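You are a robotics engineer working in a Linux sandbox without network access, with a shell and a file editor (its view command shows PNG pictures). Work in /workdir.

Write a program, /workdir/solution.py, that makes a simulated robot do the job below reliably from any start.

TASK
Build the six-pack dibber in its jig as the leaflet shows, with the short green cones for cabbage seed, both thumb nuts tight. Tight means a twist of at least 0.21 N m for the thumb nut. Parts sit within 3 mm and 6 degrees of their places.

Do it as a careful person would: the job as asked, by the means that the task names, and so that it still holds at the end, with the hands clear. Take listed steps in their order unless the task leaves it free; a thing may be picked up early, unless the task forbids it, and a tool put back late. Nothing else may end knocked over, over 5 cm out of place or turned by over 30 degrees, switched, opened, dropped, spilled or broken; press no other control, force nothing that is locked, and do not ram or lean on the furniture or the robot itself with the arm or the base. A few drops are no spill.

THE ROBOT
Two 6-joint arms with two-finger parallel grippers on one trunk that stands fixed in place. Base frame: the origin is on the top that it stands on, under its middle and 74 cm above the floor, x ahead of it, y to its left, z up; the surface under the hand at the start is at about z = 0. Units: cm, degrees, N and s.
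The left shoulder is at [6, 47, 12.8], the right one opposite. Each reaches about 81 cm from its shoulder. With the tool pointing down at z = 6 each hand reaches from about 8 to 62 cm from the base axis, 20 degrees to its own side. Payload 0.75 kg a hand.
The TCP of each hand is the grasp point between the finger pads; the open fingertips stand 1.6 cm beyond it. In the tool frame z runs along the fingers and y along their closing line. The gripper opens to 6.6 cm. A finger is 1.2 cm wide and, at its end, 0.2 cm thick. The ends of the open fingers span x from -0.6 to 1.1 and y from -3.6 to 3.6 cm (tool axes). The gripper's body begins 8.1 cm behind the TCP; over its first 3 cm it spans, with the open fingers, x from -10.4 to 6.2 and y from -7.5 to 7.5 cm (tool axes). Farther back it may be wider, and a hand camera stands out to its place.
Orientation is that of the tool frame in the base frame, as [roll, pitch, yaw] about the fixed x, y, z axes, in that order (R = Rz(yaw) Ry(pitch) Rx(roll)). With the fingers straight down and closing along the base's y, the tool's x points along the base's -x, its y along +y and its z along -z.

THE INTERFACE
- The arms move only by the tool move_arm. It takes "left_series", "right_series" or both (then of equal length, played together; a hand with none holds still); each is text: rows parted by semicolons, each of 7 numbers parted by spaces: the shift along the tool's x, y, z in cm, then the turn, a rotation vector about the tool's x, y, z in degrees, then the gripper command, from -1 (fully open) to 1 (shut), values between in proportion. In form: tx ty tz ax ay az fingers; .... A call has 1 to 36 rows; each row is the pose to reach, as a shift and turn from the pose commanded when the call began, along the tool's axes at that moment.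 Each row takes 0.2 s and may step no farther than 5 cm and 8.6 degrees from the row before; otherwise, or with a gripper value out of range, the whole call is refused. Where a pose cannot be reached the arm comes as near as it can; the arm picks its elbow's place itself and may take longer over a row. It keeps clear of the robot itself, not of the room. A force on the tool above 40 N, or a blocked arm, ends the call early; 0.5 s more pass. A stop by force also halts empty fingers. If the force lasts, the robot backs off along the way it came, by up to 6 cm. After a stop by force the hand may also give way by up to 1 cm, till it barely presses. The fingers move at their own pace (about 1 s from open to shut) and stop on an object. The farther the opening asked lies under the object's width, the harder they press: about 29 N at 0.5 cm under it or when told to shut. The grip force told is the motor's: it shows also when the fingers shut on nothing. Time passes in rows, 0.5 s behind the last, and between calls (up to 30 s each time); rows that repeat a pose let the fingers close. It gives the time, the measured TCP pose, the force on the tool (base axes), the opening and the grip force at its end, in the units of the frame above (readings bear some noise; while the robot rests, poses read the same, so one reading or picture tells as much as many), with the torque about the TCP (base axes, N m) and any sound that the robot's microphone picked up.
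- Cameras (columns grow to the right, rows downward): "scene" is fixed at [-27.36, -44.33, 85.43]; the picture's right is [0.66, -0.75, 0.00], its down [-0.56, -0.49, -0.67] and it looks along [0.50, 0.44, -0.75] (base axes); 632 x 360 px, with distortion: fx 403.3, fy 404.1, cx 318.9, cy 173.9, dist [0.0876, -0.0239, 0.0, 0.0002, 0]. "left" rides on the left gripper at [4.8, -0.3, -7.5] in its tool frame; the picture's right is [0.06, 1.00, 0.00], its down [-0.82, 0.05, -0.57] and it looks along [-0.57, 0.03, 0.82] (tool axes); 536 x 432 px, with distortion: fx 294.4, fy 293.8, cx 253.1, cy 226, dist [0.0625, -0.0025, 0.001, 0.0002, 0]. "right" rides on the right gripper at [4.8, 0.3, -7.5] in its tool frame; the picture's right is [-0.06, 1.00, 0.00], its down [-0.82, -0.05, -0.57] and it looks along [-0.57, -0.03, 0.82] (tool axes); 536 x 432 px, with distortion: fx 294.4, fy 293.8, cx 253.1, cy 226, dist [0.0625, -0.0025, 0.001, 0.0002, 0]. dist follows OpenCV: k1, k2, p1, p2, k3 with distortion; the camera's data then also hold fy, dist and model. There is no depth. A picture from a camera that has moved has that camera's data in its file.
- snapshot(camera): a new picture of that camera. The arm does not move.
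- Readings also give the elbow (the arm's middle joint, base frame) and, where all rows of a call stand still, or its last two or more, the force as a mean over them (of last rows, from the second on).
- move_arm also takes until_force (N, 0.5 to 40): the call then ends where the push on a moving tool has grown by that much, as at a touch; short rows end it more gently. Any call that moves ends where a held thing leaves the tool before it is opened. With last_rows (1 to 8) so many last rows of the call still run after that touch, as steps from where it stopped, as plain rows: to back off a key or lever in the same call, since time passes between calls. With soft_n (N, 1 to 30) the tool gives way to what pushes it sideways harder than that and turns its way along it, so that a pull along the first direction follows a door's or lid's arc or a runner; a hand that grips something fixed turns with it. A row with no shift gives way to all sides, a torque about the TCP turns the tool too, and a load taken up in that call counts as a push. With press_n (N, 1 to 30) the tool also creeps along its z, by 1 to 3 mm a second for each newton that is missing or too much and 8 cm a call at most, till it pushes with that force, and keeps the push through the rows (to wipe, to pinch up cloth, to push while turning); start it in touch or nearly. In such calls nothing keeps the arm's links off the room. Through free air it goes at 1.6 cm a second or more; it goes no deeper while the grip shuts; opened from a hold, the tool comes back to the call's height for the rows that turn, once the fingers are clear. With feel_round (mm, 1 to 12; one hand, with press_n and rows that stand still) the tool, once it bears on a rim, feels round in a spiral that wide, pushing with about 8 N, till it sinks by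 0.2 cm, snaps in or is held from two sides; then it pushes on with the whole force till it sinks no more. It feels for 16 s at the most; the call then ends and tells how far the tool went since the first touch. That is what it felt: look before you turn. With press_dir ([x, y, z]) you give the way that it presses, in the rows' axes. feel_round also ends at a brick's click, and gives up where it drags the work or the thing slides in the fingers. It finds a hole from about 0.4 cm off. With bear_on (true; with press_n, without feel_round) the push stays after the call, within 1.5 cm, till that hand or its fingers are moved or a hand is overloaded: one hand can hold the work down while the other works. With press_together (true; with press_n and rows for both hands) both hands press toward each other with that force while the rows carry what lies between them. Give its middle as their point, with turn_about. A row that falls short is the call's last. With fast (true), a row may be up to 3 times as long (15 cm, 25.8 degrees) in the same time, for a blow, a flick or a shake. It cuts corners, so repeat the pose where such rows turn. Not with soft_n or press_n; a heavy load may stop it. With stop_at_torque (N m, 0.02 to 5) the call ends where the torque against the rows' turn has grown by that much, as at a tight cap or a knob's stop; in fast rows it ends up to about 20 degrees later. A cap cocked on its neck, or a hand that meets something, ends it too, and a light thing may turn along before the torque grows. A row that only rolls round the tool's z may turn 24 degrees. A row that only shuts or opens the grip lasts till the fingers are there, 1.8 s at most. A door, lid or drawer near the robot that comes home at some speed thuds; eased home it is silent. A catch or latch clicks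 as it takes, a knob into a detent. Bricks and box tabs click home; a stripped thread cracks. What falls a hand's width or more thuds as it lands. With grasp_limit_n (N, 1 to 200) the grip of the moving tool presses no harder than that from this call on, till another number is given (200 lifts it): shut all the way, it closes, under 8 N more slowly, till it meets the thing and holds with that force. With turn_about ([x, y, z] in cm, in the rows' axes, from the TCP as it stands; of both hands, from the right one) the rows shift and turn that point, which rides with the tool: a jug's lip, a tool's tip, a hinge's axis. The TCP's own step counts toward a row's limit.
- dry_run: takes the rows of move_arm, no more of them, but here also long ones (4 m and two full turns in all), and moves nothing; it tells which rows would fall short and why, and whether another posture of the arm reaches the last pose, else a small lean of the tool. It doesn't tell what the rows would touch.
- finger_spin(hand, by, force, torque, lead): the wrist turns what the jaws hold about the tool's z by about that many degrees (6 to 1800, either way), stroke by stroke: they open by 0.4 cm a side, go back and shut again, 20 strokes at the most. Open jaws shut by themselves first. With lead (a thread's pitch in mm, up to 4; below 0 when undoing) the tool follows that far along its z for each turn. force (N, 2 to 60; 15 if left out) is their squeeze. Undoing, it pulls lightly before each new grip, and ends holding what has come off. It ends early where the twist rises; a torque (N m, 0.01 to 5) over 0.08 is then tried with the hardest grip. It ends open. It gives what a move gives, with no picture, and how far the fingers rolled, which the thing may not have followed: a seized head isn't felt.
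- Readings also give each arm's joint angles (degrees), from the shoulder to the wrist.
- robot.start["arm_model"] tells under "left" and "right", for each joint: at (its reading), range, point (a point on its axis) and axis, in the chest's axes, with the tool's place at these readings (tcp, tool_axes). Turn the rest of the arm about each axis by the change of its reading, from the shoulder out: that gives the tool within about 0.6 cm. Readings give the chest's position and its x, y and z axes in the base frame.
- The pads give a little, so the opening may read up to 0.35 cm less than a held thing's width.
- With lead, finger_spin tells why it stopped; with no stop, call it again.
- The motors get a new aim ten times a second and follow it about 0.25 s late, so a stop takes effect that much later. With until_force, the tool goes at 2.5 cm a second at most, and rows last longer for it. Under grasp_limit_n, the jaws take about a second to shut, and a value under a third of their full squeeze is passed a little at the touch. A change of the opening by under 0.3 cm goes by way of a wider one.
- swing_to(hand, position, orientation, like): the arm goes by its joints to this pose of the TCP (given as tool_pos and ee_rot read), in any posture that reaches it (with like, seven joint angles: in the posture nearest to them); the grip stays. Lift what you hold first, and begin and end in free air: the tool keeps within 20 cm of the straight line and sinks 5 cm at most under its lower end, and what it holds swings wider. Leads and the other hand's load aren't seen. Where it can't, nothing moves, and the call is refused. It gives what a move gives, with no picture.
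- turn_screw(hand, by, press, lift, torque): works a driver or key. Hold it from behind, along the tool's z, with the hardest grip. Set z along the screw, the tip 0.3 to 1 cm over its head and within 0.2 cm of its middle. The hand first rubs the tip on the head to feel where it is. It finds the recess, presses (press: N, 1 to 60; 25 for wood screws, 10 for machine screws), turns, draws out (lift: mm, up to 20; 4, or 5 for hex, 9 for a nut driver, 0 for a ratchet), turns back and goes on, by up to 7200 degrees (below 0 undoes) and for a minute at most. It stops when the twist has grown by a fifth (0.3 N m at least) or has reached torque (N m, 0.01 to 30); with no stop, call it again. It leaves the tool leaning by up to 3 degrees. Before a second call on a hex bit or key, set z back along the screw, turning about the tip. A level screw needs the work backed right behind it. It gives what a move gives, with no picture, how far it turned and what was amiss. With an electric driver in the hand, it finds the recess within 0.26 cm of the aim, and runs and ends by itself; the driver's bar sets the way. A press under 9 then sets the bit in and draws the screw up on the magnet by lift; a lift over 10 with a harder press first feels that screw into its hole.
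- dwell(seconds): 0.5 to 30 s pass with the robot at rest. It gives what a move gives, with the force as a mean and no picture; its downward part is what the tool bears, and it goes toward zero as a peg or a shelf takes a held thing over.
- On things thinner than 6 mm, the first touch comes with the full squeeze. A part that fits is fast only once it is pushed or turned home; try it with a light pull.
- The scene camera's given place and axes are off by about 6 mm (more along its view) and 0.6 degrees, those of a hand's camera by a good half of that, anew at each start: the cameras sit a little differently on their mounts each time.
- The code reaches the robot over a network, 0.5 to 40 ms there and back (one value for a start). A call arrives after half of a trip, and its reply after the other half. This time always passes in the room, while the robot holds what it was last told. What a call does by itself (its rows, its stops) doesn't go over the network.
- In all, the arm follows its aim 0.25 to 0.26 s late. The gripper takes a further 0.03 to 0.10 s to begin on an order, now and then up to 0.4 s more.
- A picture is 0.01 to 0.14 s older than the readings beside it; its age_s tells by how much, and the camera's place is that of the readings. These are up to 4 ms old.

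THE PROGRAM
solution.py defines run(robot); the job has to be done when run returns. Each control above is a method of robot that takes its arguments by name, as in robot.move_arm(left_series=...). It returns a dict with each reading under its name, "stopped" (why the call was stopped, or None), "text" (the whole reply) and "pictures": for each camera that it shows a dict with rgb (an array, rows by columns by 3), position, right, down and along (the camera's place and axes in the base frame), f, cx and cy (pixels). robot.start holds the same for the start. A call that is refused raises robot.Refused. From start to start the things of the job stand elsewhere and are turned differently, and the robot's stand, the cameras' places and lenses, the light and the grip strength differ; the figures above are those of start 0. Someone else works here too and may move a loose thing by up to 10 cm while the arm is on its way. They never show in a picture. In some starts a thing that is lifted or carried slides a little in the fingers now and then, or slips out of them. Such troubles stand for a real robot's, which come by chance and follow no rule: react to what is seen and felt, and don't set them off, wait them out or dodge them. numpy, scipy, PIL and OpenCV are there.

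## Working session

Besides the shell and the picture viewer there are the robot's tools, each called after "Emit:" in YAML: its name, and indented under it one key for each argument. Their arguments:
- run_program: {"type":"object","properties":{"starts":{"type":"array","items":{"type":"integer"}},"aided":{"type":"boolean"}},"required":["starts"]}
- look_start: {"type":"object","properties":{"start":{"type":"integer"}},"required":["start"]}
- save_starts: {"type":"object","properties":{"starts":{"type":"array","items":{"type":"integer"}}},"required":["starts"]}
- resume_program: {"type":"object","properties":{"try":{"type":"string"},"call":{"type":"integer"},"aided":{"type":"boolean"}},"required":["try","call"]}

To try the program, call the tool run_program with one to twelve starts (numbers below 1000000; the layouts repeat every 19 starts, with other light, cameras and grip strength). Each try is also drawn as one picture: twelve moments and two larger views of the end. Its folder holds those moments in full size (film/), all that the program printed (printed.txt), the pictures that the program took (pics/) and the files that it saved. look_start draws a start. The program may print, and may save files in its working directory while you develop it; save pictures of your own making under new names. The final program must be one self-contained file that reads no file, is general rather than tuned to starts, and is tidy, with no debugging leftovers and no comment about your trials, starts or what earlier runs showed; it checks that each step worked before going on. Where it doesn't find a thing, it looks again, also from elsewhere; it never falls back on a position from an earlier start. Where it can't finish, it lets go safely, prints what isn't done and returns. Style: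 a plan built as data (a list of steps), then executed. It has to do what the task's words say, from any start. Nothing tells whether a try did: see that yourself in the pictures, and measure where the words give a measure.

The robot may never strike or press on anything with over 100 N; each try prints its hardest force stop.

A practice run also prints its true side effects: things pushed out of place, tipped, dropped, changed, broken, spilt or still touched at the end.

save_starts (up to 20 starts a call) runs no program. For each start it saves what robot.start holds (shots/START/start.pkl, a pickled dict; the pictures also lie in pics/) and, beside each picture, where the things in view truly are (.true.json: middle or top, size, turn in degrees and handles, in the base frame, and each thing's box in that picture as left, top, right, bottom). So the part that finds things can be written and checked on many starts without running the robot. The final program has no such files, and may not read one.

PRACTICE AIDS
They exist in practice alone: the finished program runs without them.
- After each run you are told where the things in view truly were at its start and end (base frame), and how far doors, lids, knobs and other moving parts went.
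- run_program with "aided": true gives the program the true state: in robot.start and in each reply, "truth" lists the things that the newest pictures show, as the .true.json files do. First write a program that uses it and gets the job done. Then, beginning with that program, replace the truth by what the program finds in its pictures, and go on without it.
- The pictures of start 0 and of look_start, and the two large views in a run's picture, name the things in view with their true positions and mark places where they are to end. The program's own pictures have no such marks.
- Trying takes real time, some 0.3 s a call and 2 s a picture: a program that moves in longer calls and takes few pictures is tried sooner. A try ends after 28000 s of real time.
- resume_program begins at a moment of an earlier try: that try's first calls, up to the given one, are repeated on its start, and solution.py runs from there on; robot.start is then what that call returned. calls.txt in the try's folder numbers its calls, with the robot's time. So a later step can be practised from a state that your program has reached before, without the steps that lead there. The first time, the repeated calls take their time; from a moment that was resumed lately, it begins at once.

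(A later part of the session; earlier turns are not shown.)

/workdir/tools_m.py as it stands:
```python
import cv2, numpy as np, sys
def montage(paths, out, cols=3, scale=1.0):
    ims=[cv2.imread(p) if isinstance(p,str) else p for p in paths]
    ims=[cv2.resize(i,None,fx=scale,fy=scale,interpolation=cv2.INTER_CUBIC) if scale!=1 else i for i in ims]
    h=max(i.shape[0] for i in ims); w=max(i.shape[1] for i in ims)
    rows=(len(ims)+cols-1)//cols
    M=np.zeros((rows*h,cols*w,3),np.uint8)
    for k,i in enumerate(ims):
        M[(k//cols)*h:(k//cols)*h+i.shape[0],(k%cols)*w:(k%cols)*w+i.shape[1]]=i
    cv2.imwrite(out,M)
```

View /workdir/v/m3.png

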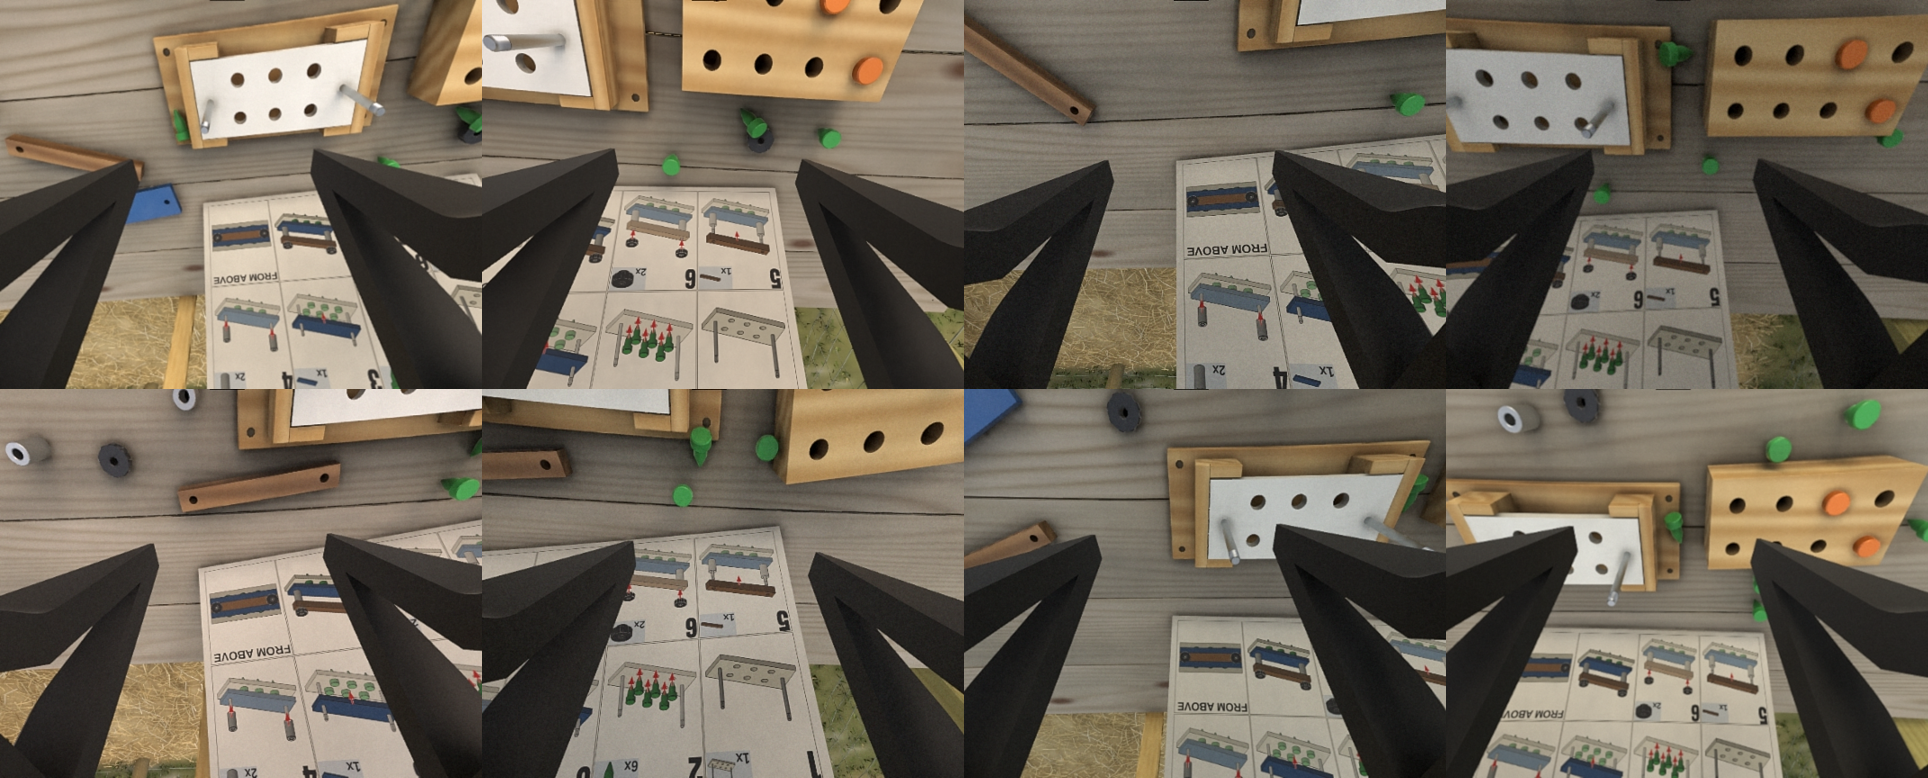

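```bash
cd /workdir && cat > base.py <<'EOF'
import numpy as np, cv2, pickle, time, os
from scipy.spatial.transform import Rotation as Rot
def rpy(a): return Rot.from_euler('xyz',a,degrees=True).as_matrix()
def rv(v): return Rot.from_rotvec(v,degrees=True).as_matrix()
def lg(R): return Rot.from_matrix(R).as_rotvec(degrees=True)
DOWN=np.diag([-1.,1,-1])
def ori(yaw=0,pitch=0,roll=0): return rv([0,0,yaw])@rv([0,pitch,0])@rv([roll,0,0])@DOWN
class Bot:
    def __init__(s,robot):
        s.r=robot; s.last=robot.start; s.g={'left':-1,'right':-1}; s.log=[]
    def pose(s,h): return np.array(s.last[h+'_tool_pos']),rpy(s.last[h+'_ee_rot'])
    def call(s,name,**k):
        t=time.time(); o=getattr(s.r,name)(**k)
        if 'left_tool_pos' in o: s.last=o
        s.log.append((name,k,o,time.time()-t)); return o
    def rel(s,h,d,w=(0,0,0),step=3,hold=0,**k):
        d=np.array(d,float); w=np.array(w,float)
        n=int(max(1,np.ceil(np.linalg.norm(d)/step),np.ceil(np.linalg.norm(w)/7)))
        rows=[np.r_[d*(i+1)/n,w*(i+1)/n,s.g[h]] for i in range(n)]; rows+=[rows[-1]]*hold
        return s.call('move_arm',**{h+'_series':';'.join(' '.join('%.3f'%x for x in r) for r in rows)},**k)
    def go(s,h,p,R,n=1,**k):
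        for i in range(n):
            p0,R0=s.pose(h); o=s.rel(h,R0.T@(np.array(p)-p0),lg(R0.T@R),**k)
        return o
    def snap(s,c): return s.call('snapshot',camera=c)
    def save(s,f='log.pkl'): pickle.dump((s.r.start,s.log),open(f,'wb'))
EOF
cat > ex1.py <<'EOF'
def run(robot):
    print(os.getcwd(), os.listdir('.'), [a for a in dir(robot) if not a.startswith('_')])
    b=Bot(robot)
    print(robot.start.keys())
    o=b.go('right',[30,-30,28],ori()); print(o['text']); print(o.keys(), list(o['pictures']), b.log[-1][3])
    o=b.snap('right'); print(o['text']); print(o.keys(), b.log[-1][3])
    o=b.call('dry_run',left_series='0 0 5 0 0 0 -1; 0 0 90 0 0 0 -1'); print(o)
    b.go('left',[30,-3,24],ori(0,-30)); b.snap('left')
    b.go('left',[38,-12,22],ori(0,-30)); b.snap('left')
    b.go('left',[38,5,22],ori(0,-30)); b.snap('left')
    b.go('left',[22,-5,22],ori(0,0)); b.snap('left')
    b.go('left',[16,-5,12],ori(0,-25)); b.snap('left')
    b.go('left',[10,13,8],ori(0,-25)); b.snap('left')
    b.go('left',[14,6,6],ori(0,-10)); b.snap('left')
    b.go('left',[20,20,26],ori(0,0))
    b.go('right',[18,-30,14],ori(0,0)); b.snap('right')
    b.go('right',[24,-12,19],ori(0,0)); b.snap('right')
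    b.go('right',[36,-16,19],ori(0,0)); b.snap('right')
    b.snap('scene')
    for l in b.log: print(l[0],l[3],l[2].get('t'),l[2].get('stopped'))
    b.save()
EOF
cat base.py ex1.py > solution.py
```

```text
(no output)
```

Emit:
run_program:
  starts: [0]
  aided: true

```text
start 0: the program ran to its end; ended at 20 s after 25 calls; force stops 0; side effects: none; picture: runs/002_start0/film.png
truly, at the start (base frame, cm): short cone middle [36.1, 30.1, 2.0], turned -71.0 degrees; short cone middle [40.2, 24.2, 2.0], turned -161.0 degrees; short cone middle [33.1, 21.9, 2.0], turned 97.0 degrees; short cone middle [17.5, 12.7, 2.0], turned 64.0 degrees; short cone middle [12.2, 14.4, 2.0], turned -66.0 degrees; short cone middle [29.9, -19.8, 2.0], turned 128.0 degrees; keeper plate middle [9.5, -20.3, 0.6], turned -106.0 degrees; dibber handle middle [21.2, -30.5, 1.0], turned -89.0 degrees; spacer middle [42.8, -13.6, 2.0], turned -144.0 degrees; spacer middle [39.2, -8.7, 2.0], turned -163.0 degrees; thumb nut middle [20.9, 5.8, 0.9], turned -173.0 degrees; thumb nut middle [13.1, -34.9, 0.9], turned 139.0 degrees; dibber plate middle [30.0, -5.0, 9.7], turned -90.0 degrees; long cone middle [23.8, 27.3, 4.1], turned -84.0 degrees; cone block middle [26.5, 25.3, 3.1], turned -84.0 degrees; long cone middle [28.1, 32.4, 4.1], turned -84.0 degrees
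truly, at the end (base frame, cm): short cone middle [36.1, 30.1, 2.0], turned -71.0 degrees; short cone middle [40.2, 24.2, 2.0], turned -161.0 degrees; short cone middle [17.5, 12.7, 2.0], turned 64.0 degrees; short cone middle [12.2, 14.4, 2.0], turned -66.0 degrees; short cone middle [29.9, -19.8, 2.0], turned 128.0 degrees; keeper plate middle [9.5, -20.3, 0.6], turned -106.0 degrees; dibber handle middle [21.2, -30.5, 1.0], turned -89.0 degrees; spacer middle [42.8, -13.6, 2.0], turned -144.0 degrees; spacer middle [39.2, -8.7, 2.0], turned -163.0 degrees; thumb nut middle [20.9, 5.8, 0.9], turned -173.0 degrees; thumb nut middle [13.1, -34.9, 0.9], turned 139.0 degrees; dibber plate middle [30.0, -5.0, 9.7], turned -90.0 degrees; long cone middle [23.8, 27.3, 4.1], turned -84.0 degrees; cone block middle [26.5, 25.3, 3.1], turned -84.0 degrees; leaflet middle [56.7, -6.5, 13.3], turned -92.0 degrees; long cone middle [28.1, 32.4, 4.1], turned -84.0 degrees
hort cone', 'centre': [12.2, 14.4, 2.0], 'size': [2.1, 2.1, 4.0], 'yaw': -66.0, 'tilt': 0, 'foot_top_z': [0.0, 4.0]}, {'name': 'short cone', 'centre': [29.9, -19.8, 2.0], 'size': [2.1, 2.1, 4.0], 'yaw': 128.0, 'tilt': 0, 'foot_top_z': [0.0, 4.0]}, {'name': 'keeper plate', 'centre': [9.5, -20.3, 0.6], 'size': [18.0, 5.6, 1.2], 'yaw': -106.0, 'tilt': 0, 'foot_top_z': [0.0, 1.2]}, {'name': 'dibber handle', 'centre': [21.2, -30.5, 1.0], 'size': [18.0, 2.4, 2.0], 'yaw': -89.0, 'tilt': 0, 'foot_top_z': [0.0, 2.0]}, {'name': 'spacer', 'centre': [42.8, -13.6, 2.0], 'size': [2.0, 2.0, 4.0], 'yaw': -144.0, 'tilt': 0, 'foot_top_z': [0.0, 4.0]}, {'name': 'spacer', 'centre': [39.2, -8.7, 2.0], 'size': [2.0, 2.0, 4.0], 'yaw': -163.0, 'tilt': 0, 'foot_top_z': [0.0, 4.0]}, {'name': 'thumb nut', 'centre': [20.9, 5.8, 0.9], 'size':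 [3.2, 3.2, 1.8], 'yaw': -173.0, 'tilt': 0, 'foot_top_z': [0.0, 1.8]}, {'name': 'thumb nut', 'centre': [13.1, -34.9, 0.9], 'size': [3.2, 3.2, 1.8], 'yaw': 139.0, 'tilt': 0, 'foot_top_z': [0.0, 1.8]}, {'name': 'long cone', 'centre': [23.8, 27.3, 4.1], 'size': [2.1, 2.1, 6.2], 'yaw': -84.0, 'tilt': 0, 'foot_top_z': [1.0, 7.2]}, {'name': 'cone block', 'centre': [26.5, 25.3, 3.1], 'size': [19.0, 10.0, 6.2], 'yaw': -84.0, 'tilt': 0, 'foot_top_z': [0.0, 6.2]}, {'name': 'dibber plate', 'centre': [30.0, -5.0, 9.7], 'size': [18.0, 8.5, 10.3], 'yaw': -90.0, 'tilt': 0, 'foot_top_z': [4.5, 14.8]}, {'name': 'long cone', 'centre': [28.1, 32.4, 4.1], 'size': [2.1, 2.1, 6.2], 'yaw': -84.0, 'tilt': 0, 'foot_top_z': [1.0, 7.2]}], 'pictures': {}}
move_arm 1.2706623077392578 1.9 None
snapshot 0.9237840175628662 None None
dry_run 0.15523242950439453 None None
move_arm 1.2303216457366943 3.7 None
snapshot 0.7254476547241211 None None
move_arm 0.569270133972168 4.5 None
snapshot 0.7182362079620361 None None
move_arm 0.84865403175354 6.0 None
snapshot 0.894111156463623 None None
move_arm 1.0488247871398926 7.9 None
snapshot 0.5712618827819824 None None
move_arm 0.8370306491851807 9.5 None
snapshot 0.6640968322753906 None None
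move_arm 1.0426294803619385 11.4 None
snapshot 0.8499577045440674 None None
move_arm 0.6950795650482178 12.6 None
snapshot 0.559300422668457 None None
move_arm 1.267193078994751 14.9 None
move_arm 1.070338249206543 16.8 None
snapshot 0.7910277843475342 None None
move_arm 1.0559346675872803 18.8 None
snapshot 0.6096639633178711 None None
move_arm 0.8228049278259277 20.3 None
snapshot 0.5589957237243652 None None
snapshot 0.5959920883178711 None None
```

```bash
cd /workdir; ls -R runs/002_start0 | head -70; cut -c1-600 runs/002_start0/printed.txt | head -70; cat runs/002_start0/calls.txt | cut -c1-200 | head
```

```text
runs/002_start0:
calls.txt
film
film.png
log.pkl
pics
printed.txt
solution.py

runs/002_start0/film:
00_0s.png
01_0s.png
02_6s.png
03_6s.png
04_11s.png
05_11s.png
06_17s.png
07_17s.png
08_20s.png
09_20s.png
10_20s.png
11_20s.png

runs/002_start0/pics:
000_left.json
000_left.png
000_right.json
000_right.png
000_scene.json
000_scene.png
002_right.json
002_right.png
005_left.json
005_left.png
007_left.json
007_left.png
010_left.json
010_left.png
012_left.json
012_left.png
014_left.json
014_left.png
017_left.json
017_left.png
019_left.json
019_left.png
023_right.json
023_right.png
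025_right.json
025_right.png
027_right.json
027_right.png
028_scene.json
028_scene.png
/workdir/runs/002_start0 ['.link', 'solution.py', 'printed.txt', 'pics'] ['Refused', 'start']
dict_keys(['stopped', 'text', 't', 'left_tool_pos', 'left_ee_rot', 'left_wrist_force', 'left_wrist_torque', 'left_width', 'left_gripper_force', 'left_joint angles', 'left_elbow', 'right_tool_pos', 'right_ee_rot', 'right_wrist_force', 'right_wrist_torque', 'right_width', 'right_gripper_force', 'right_joint angles', 'right_elbow', 'chest position', 'chest axes', 'truth', 'pictures', 'arm_model'])
t: 1.9
left_tool_pos: [32.6, 13.53, 25.76]
left_ee_rot: [179.2, -0.7, 179.8]
left_wrist_force: [-0.3, 1.2, 0.2]
left_wrist_torque: [0.06, 0.07, -0.01]
left_width: 6.6
left_gripper_force: 0.0
left_joint angles: [51.5, 15.2, 0.0, 64.1, 0.1, 101.7, 51.2]
left_elbow: [14.5, 36.31, 40.2]
right_tool_pos: [30.16, -29.82, 28.05]
right_ee_rot: [179.8, 0.0, -179.9]
right_wrist_force: [5.2, 4.0, 3.7]
right_wrist_torque: [-0.02, -0.07, -0.01]
right_width: 6.6
right_gripper_force: 0.0
right_joint angles: [35.3, -11.3, 0.0, 92.4, 0.2, 98.8, 35.2]
right_elbow: [6.0, -47.0, 43.4]
right joints allow a turn about the tool's z of: [140.0, -210.0]
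chest position: [-0.0, 0.01, 12.81]
chest axes: [[1.0, 0.0, 0.0], [0.0, 1.0, 0.0], [0.0, 0.0, 1.0]]
dict_keys(['stopped', 'text', 't', 'left_tool_pos', 'left_ee_rot', 'left_wrist_force', 'left_wrist_torque', 'left_width', 'left_gripper_force', 'left_joint angles', 'left_elbow', 'right_tool_pos', 'right_ee_rot', 'right_wrist_force', 'right_wrist_torque', 'right_width', 'right_gripper_force', 'right_joint angles', 'right_elbow', "right joints allow a turn about the tool's z of", 'chest position', 'chest axes', 'truth', 'pictures']) [] 1.2706623077392578
taken
dict_keys(['stopped', 'text', 'taken', 'truth', 'pictures']) 0.9237840175628662
{'stopped': None, 'text': 'left hand would fall short: row 2 (row 2: joint 2 at its end (1 is at the shoulder); short by 33.9 cm and 0.0 degrees; no clear posture reaches the last pose from here)', 'left hand would fall short': 'row 2 (row 2: joint 2 at its end (1 is at the shoulder); short by 33.9 cm and 0.0 degrees; no clear posture reaches the last pose from here)', 'truth': [{'name': 'short cone', 'centre': [36.1, 30.1, 2.0], 'size': [2.1, 2.1, 4.0], 'yaw': -71.0, 'tilt': 0, 'foot_top_z': [0.0, 4.0]}, {'name': 'short cone', 'centre': [40.2, 24.2, 2.0], 'size': [2.1, 2.1, 4.0], 'yaw': -161.
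move_arm 1.2706623077392578 1.9 None
snapshot 0.9237840175628662 None None
dry_run 0.15523242950439453 None None
move_arm 1.2303216457366943 3.7 None
snapshot 0.7254476547241211 None None
move_arm 0.569270133972168 4.5 None
snapshot 0.7182362079620361 None None
move_arm 0.84865403175354 6.0 None
snapshot 0.894111156463623 None None
move_arm 1.0488247871398926 7.9 None
snapshot 0.5712618827819824 None None
move_arm 0.8370306491851807 9.5 None
snapshot 0.6640968322753906 None None
move_arm 1.0426294803619385 11.4 None
snapshot 0.8499577045440674 None None
move_arm 0.6950795650482178 12.6 None
snapshot 0.559300422668457 None None
move_arm 1.267193078994751 14.9 None
move_arm 1.070338249206543 16.8 None
snapshot 0.7910277843475342 None None
move_arm 1.0559346675872803 18.8 None
snapshot 0.6096639633178711 None None
move_arm 0.8228049278259277 20.3 None
snapshot 0.5589957237243652 None None
snapshot 0.5959920883178711 None None
1 1.9 s move_arm
2 1.9 s snapshot
3 2.0 s dry_run
4 3.7 s move_arm
5 3.7 s snapshot
6 4.5 s move_arm
7 4.5 s snapshot
8 6.0 s move_arm
9 6.0 s snapshot
10 7.9 s move_arm
```

```bash
cd /workdir && python3 -c "
from tools_m import *
d='runs/002_start0/pics/'
ims=[cv2.rotate(cv2.imread(d+f'{n:03d}_left.png'),cv2.ROTATE_180) for n in (5,7,10)]
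montage(ims[1:],'v/a.png',2,1.8)
ims=[cv2.imread(d+n+'.png') for n in ('012_left','014_left','017_left','019_left','023_right','025_right')]
montage(ims,'v/b.png',3,1.2)
"
```

```text
(no output)
```

View /workdir/v/a.png

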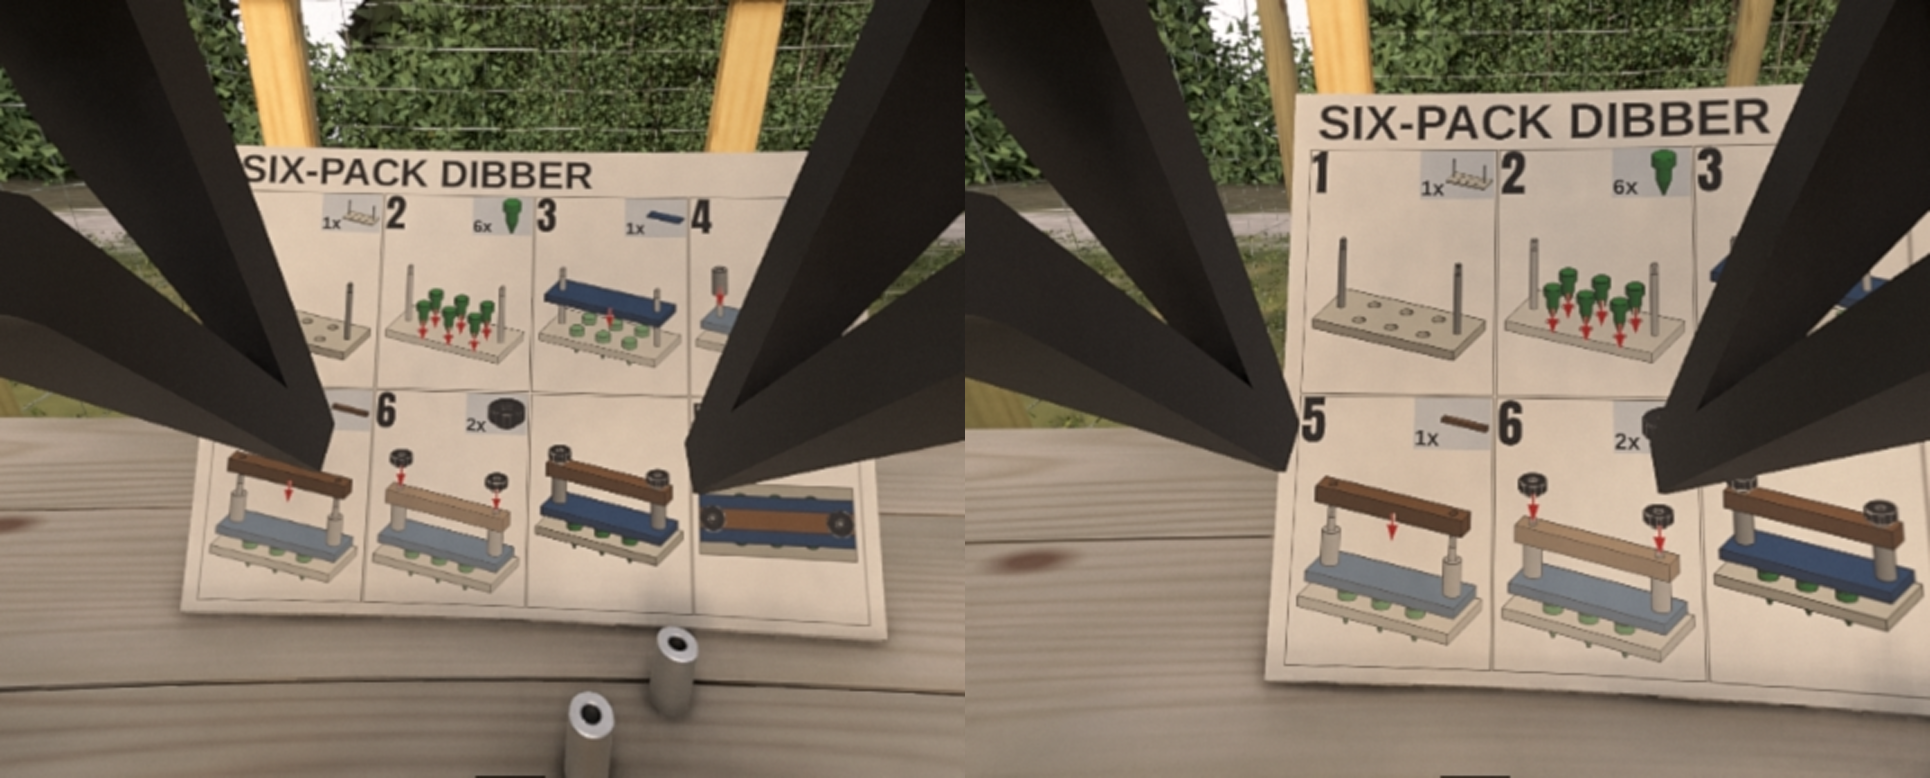

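View /workdir/v/b.png

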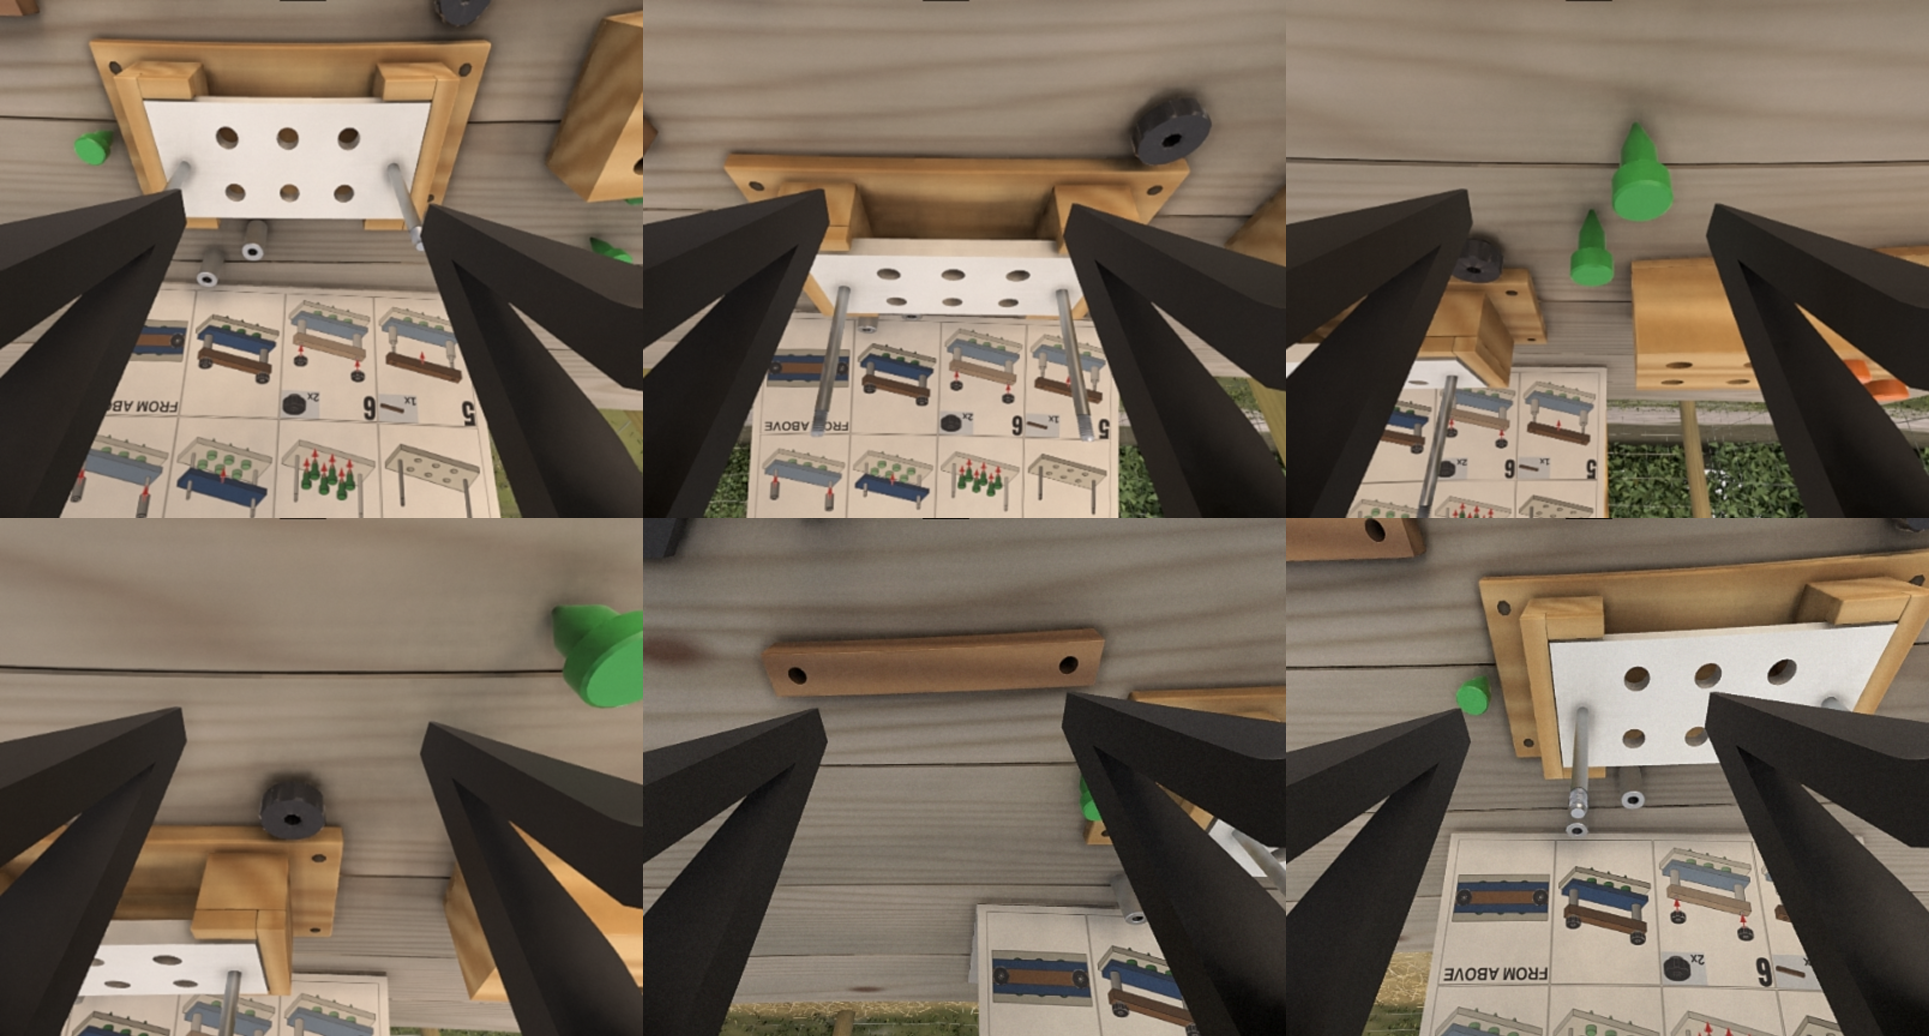

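```bash
cd /workdir
cat > ex2.py <<'EOF'
def run(robot):
    b=Bot(robot)
    P=[np.array(t['centre']) for t in robot.start['truth'] if t['name']=='dibber plate'][0]; P[2]=5.3
    rng=np.random.default_rng(1)
    b.go('left',[22,38,30],ori()); b.go('right',[22,-38,30],ori())
    for h,sg in (('left',1),('right',-1)):
        k=0
        while k<26:
            yaw=rng.uniform(-100,100); R=ori(yaw)@rv([rng.uniform(-20,20),rng.uniform(-10,30),0])
            if k<8: R=ori(yaw)
            d=rng.uniform(17,34)
            ray=R@np.array([-np.sin(np.radians(17)),rng.uniform(-.2,.2),np.cos(np.radians(17))])
            cam=P-ray*d; p=cam-R@np.array([4.8,0,-7.5])
            if p[2]<18.5 or p[0]>P[0]+8 or p[0]<12 or (p+R@np.array([-10.4,0,-10]))[0]>P[0]+17: continue
            k+=1
            p0,R0=b.pose(h)
            w=lg(R0.T@R)
            if abs(w[2])>90 : b.go(h,(p0+p)/2+[0,0,3],ori())
            b.go(h,p,R); b.snap(h)
            if k%5==0:
                b.rel(h,[1,0,0]); b.snap(h); b.rel(h,[-1,0,0]); b.snap(h)
        b.go(h,[22,38*sg,30],ori())
    b.save()
EOF
cat base.py ex2.py > solution.py
```

```text
(no output)
```

Emit:
run_program:
  starts: [0,13,10]
  aided: true

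```text
start 0: the program ran to its end; ended at 117 s after 153 calls; force stops 0; side effects: none; picture: runs/003_start0/film.png
truly, at the start (base frame, cm): short cone middle [36.1, 30.1, 2.0], turned -71.0 degrees; short cone middle [40.2, 24.2, 2.0], turned -161.0 degrees; short cone middle [33.1, 21.9, 2.0], turned 97.0 degrees; short cone middle [17.5, 12.7, 2.0], turned 64.0 degrees; short cone middle [12.2, 14.4, 2.0], turned -66.0 degrees; short cone middle [29.9, -19.8, 2.0], turned 128.0 degrees; keeper plate middle [9.5, -20.3, 0.6], turned -106.0 degrees; dibber handle middle [21.2, -30.5, 1.0], turned -89.0 degrees; spacer middle [42.8, -13.6, 2.0], turned -144.0 degrees; spacer middle [39.2, -8.7, 2.0], turned -163.0 degrees; thumb nut middle [20.9, 5.8, 0.9], turned -173.0 degrees; thumb nut middle [13.1, -34.9, 0.9], turned 139.0 degrees; dibber plate middle [30.0, -5.0, 9.7], turned -90.0 degrees; long cone middle [23.8, 27.3, 4.1], turned -84.0 degrees; cone block middle [26.5, 25.3, 3.1], turned -84.0 degrees; long cone middle [28.1, 32.4, 4.1], turned -84.0 degrees
truly, at the end (base frame, cm): short cone middle [36.1, 30.1, 2.0], turned -71.0 degrees; short cone middle [40.2, 24.2, 2.0], turned -161.0 degrees; short cone middle [33.1, 21.9, 2.0], turned 97.0 degrees; short cone middle [17.5, 12.7, 2.0], turned 64.0 degrees; short cone middle [12.2, 14.4, 2.0], turned -66.0 degrees; short cone middle [29.9, -19.8, 2.0], turned 128.0 degrees; keeper plate middle [9.5, -20.3, 0.6], turned -106.0 degrees; dibber handle middle [21.2, -30.5, 1.0], turned -89.0 degrees; spacer middle [42.8, -13.6, 2.0], turned -144.0 degrees; spacer middle [39.2, -8.7, 2.0], turned -163.0 degrees; thumb nut middle [20.9, 5.8, 0.9], turned -173.0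 degrees; thumb nut middle [13.1, -34.9, 0.9], turned 139.0 degrees; long cone middle [28.1, 32.4, 4.1], turned -84.0 degrees; long cone middle [23.8, 27.3, 4.1], turned -84.0 degrees; cone block middle [26.5, 25.3, 3.1], turned -84.0 degrees; dibber plate middle [30.0, -5.0, 9.7], turned -90.0 degrees

start 13: the program ran to its end; ended at 98 s after 159 calls; force stops 0; side effects: none; picture: runs/003_start13/film.png
truly, at the start (base frame, cm): short cone middle [51.9, 25.3, 2.0], turned -175.0 degrees; short cone middle [38.2, 44.0, 2.0], turned 127.0 degrees; short cone middle [49.7, 14.4, 2.0], turned -82.0 degrees; short cone middle [31.5, 0.5, 2.0], turned 144.0 degrees; short cone middle [28.1, 27.6, 2.0], turned -155.0 degrees; short cone middle [26.5, 39.8, 2.0], turned -57.0 degrees; keeper plate middle [29.9, -25.9, 0.6], turned -85.0 degrees; dibber handle middle [55.7, -31.0, 1.0], turned -173.0 degrees; spacer middle [17.9, -23.3, 2.0], turned 74.0 degrees; spacer middle [50.1, -3.6, 2.0], turned 169.0 degrees; thumb nut middle [14.9, -1.8, 0.9], turned -125.0 degrees; thumb nut middle [50.1, 10.1, 0.9], turned -17.0 degrees; dibber plate middle [40.0, 5.0, 9.7], turned -90.0 degrees; long cone middle [35.6, 34.3, 4.1], turned -90.0 degrees; cone block middle [38.0, 32.0, 3.1], turned -90.0 degrees; long cone middle [40.4, 38.9, 4.1], turned -90.0 degrees
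truly, at the end (base frame, cm): short cone middle [51.9, 25.3, 2.0], turned -175.0 degrees; short cone middle [38.2, 44.0, 2.0], turned 127.0 degrees; short cone middle [49.7, 14.4, 2.0], turned -82.0 degrees; short cone middle [31.5, 0.5, 2.0], turned 144.0 degrees; short cone middle [26.5, 39.8, 2.0], turned -57.0 degrees; keeper plate middle [29.9, -25.9, 0.6], turned -85.0 degrees; dibber handle middle [55.7, -31.0, 1.0], turned -173.0 degrees; spacer middle [17.9, -23.3, 2.0], turned 74.0 degrees; spacer middle [50.1, -3.6, 2.0], turned 169.0 degrees; thumb nut middle [14.9, -1.8, 0.9], turned -125.0 degrees; thumb nut middle [50.1, 10.1, 0.9], turned -17.0 degrees; long cone middle [35.6, 34.3, 4.1], turned -90.0 degrees; long cone middle [40.4, 38.9, 4.1], turned -90.0 degrees; cone block middle [38.0, 32.0, 3.1], turned -90.0 degrees

start 10: the program ran to its end; ended at 122 s after 157 calls; force stops 0; side effects: none; picture: runs/003_start10/film.png
truly, at the start (base frame, cm): short cone middle [22.0, 27.8, 2.0], turned 18.0 degrees; short cone middle [27.8, 33.2, 2.0], turned -44.0 degrees; short cone middle [35.2, 7.7, 2.0], turned -3.0 degrees; short cone middle [46.3, 15.1, 2.0], turned 35.0 degrees; short cone middle [18.9, 16.5, 2.0], turned 120.0 degrees; short cone middle [25.2, 17.6, 2.0], turned -100.0 degrees; keeper plate middle [23.0, -34.4, 0.6], turned 156.0 degrees; dibber handle middle [44.3, -29.1, 1.0], turned -99.0 degrees; spacer middle [46.4, -13.5, 2.0], turned -68.0 degrees; spacer middle [19.6, -12.7, 2.0], turned -41.0 degrees; thumb nut middle [12.9, -9.2, 0.9], turned -75.0 degrees; thumb nut middle [26.7, -48.3, 0.9], turned 166.0 degrees; dibber plate middle [35.0, -10.0, 9.7], turned -90.0 degrees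; long cone middle [35.3, 18.4, 4.1], turned -67.0 degrees; cone block middle [38.4, 17.2, 3.1], turned -67.0 degrees; long cone middle [38.0, 24.5, 4.1], turned -67.0 degrees
truly, at the end (base frame, cm): short cone middle [22.0, 27.8, 2.0], turned 18.0 degrees; short cone middle [27.8, 33.2, 2.0], turned -44.0 degrees; short cone middle [35.2, 7.7, 2.0], turned -3.0 degrees; short cone middle [46.3, 15.1, 2.0], turned 35.0 degrees; short cone middle [18.9, 16.5, 2.0], turned 120.0 degrees; short cone middle [25.2, 17.6, 2.0], turned -100.0 degrees; keeper plate middle [23.0, -34.4, 0.6], turned 156.0 degrees; dibber handle middle [44.3, -29.1, 1.0], turned -99.0 degrees; spacer middle [19.6, -12.7, 2.0], turned -41.0 degrees; thumb nut middle [12.9, -9.2, 0.9], turned -75.0 degrees; thumb nut middle [26.7, -48.3, 0.9], turned 166.0 degrees; long cone middle [38.0, 24.5, 4.1], turned -67.0 degrees; long cone middle [35.3, 18.4, 4.1], turned -67.0 degrees; cone block middle [38.4, 17.2, 3.1], turned -67.0 degrees; dibber plate middle [35.0, -10.0, 9.7], turned -90.0 degrees
```

```bash
ls /workdir/runs
```

```text
002_start0
003_start0
003_start10
003_start13
```

```bash
cd /workdir && python3 -c "
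from tools_m import *
import glob
f=sorted(glob.glob('runs/003_start13/pics/*_left.png'))[2::6]+sorted(glob.glob('runs/003_start13/pics/*_right.png'))[2::6]
montage(f[:12],'v/a.png',4,0.8)
im=[cv2.imread(x) for x in sorted(glob.glob('runs/003_start13/film/*.png'))]
print([i.shape for i in im])
montage(im[2:10:2],'v/b.png',2,1.3)
"
```

```text
[(400, 640, 3), (400, 640, 3), (400, 640, 3), (400, 640, 3), (400, 640, 3), (400, 640, 3), (400, 640, 3), (400, 640, 3), (400, 640, 3), (400, 640, 3), (400, 640, 3), (400, 640, 3)]
```

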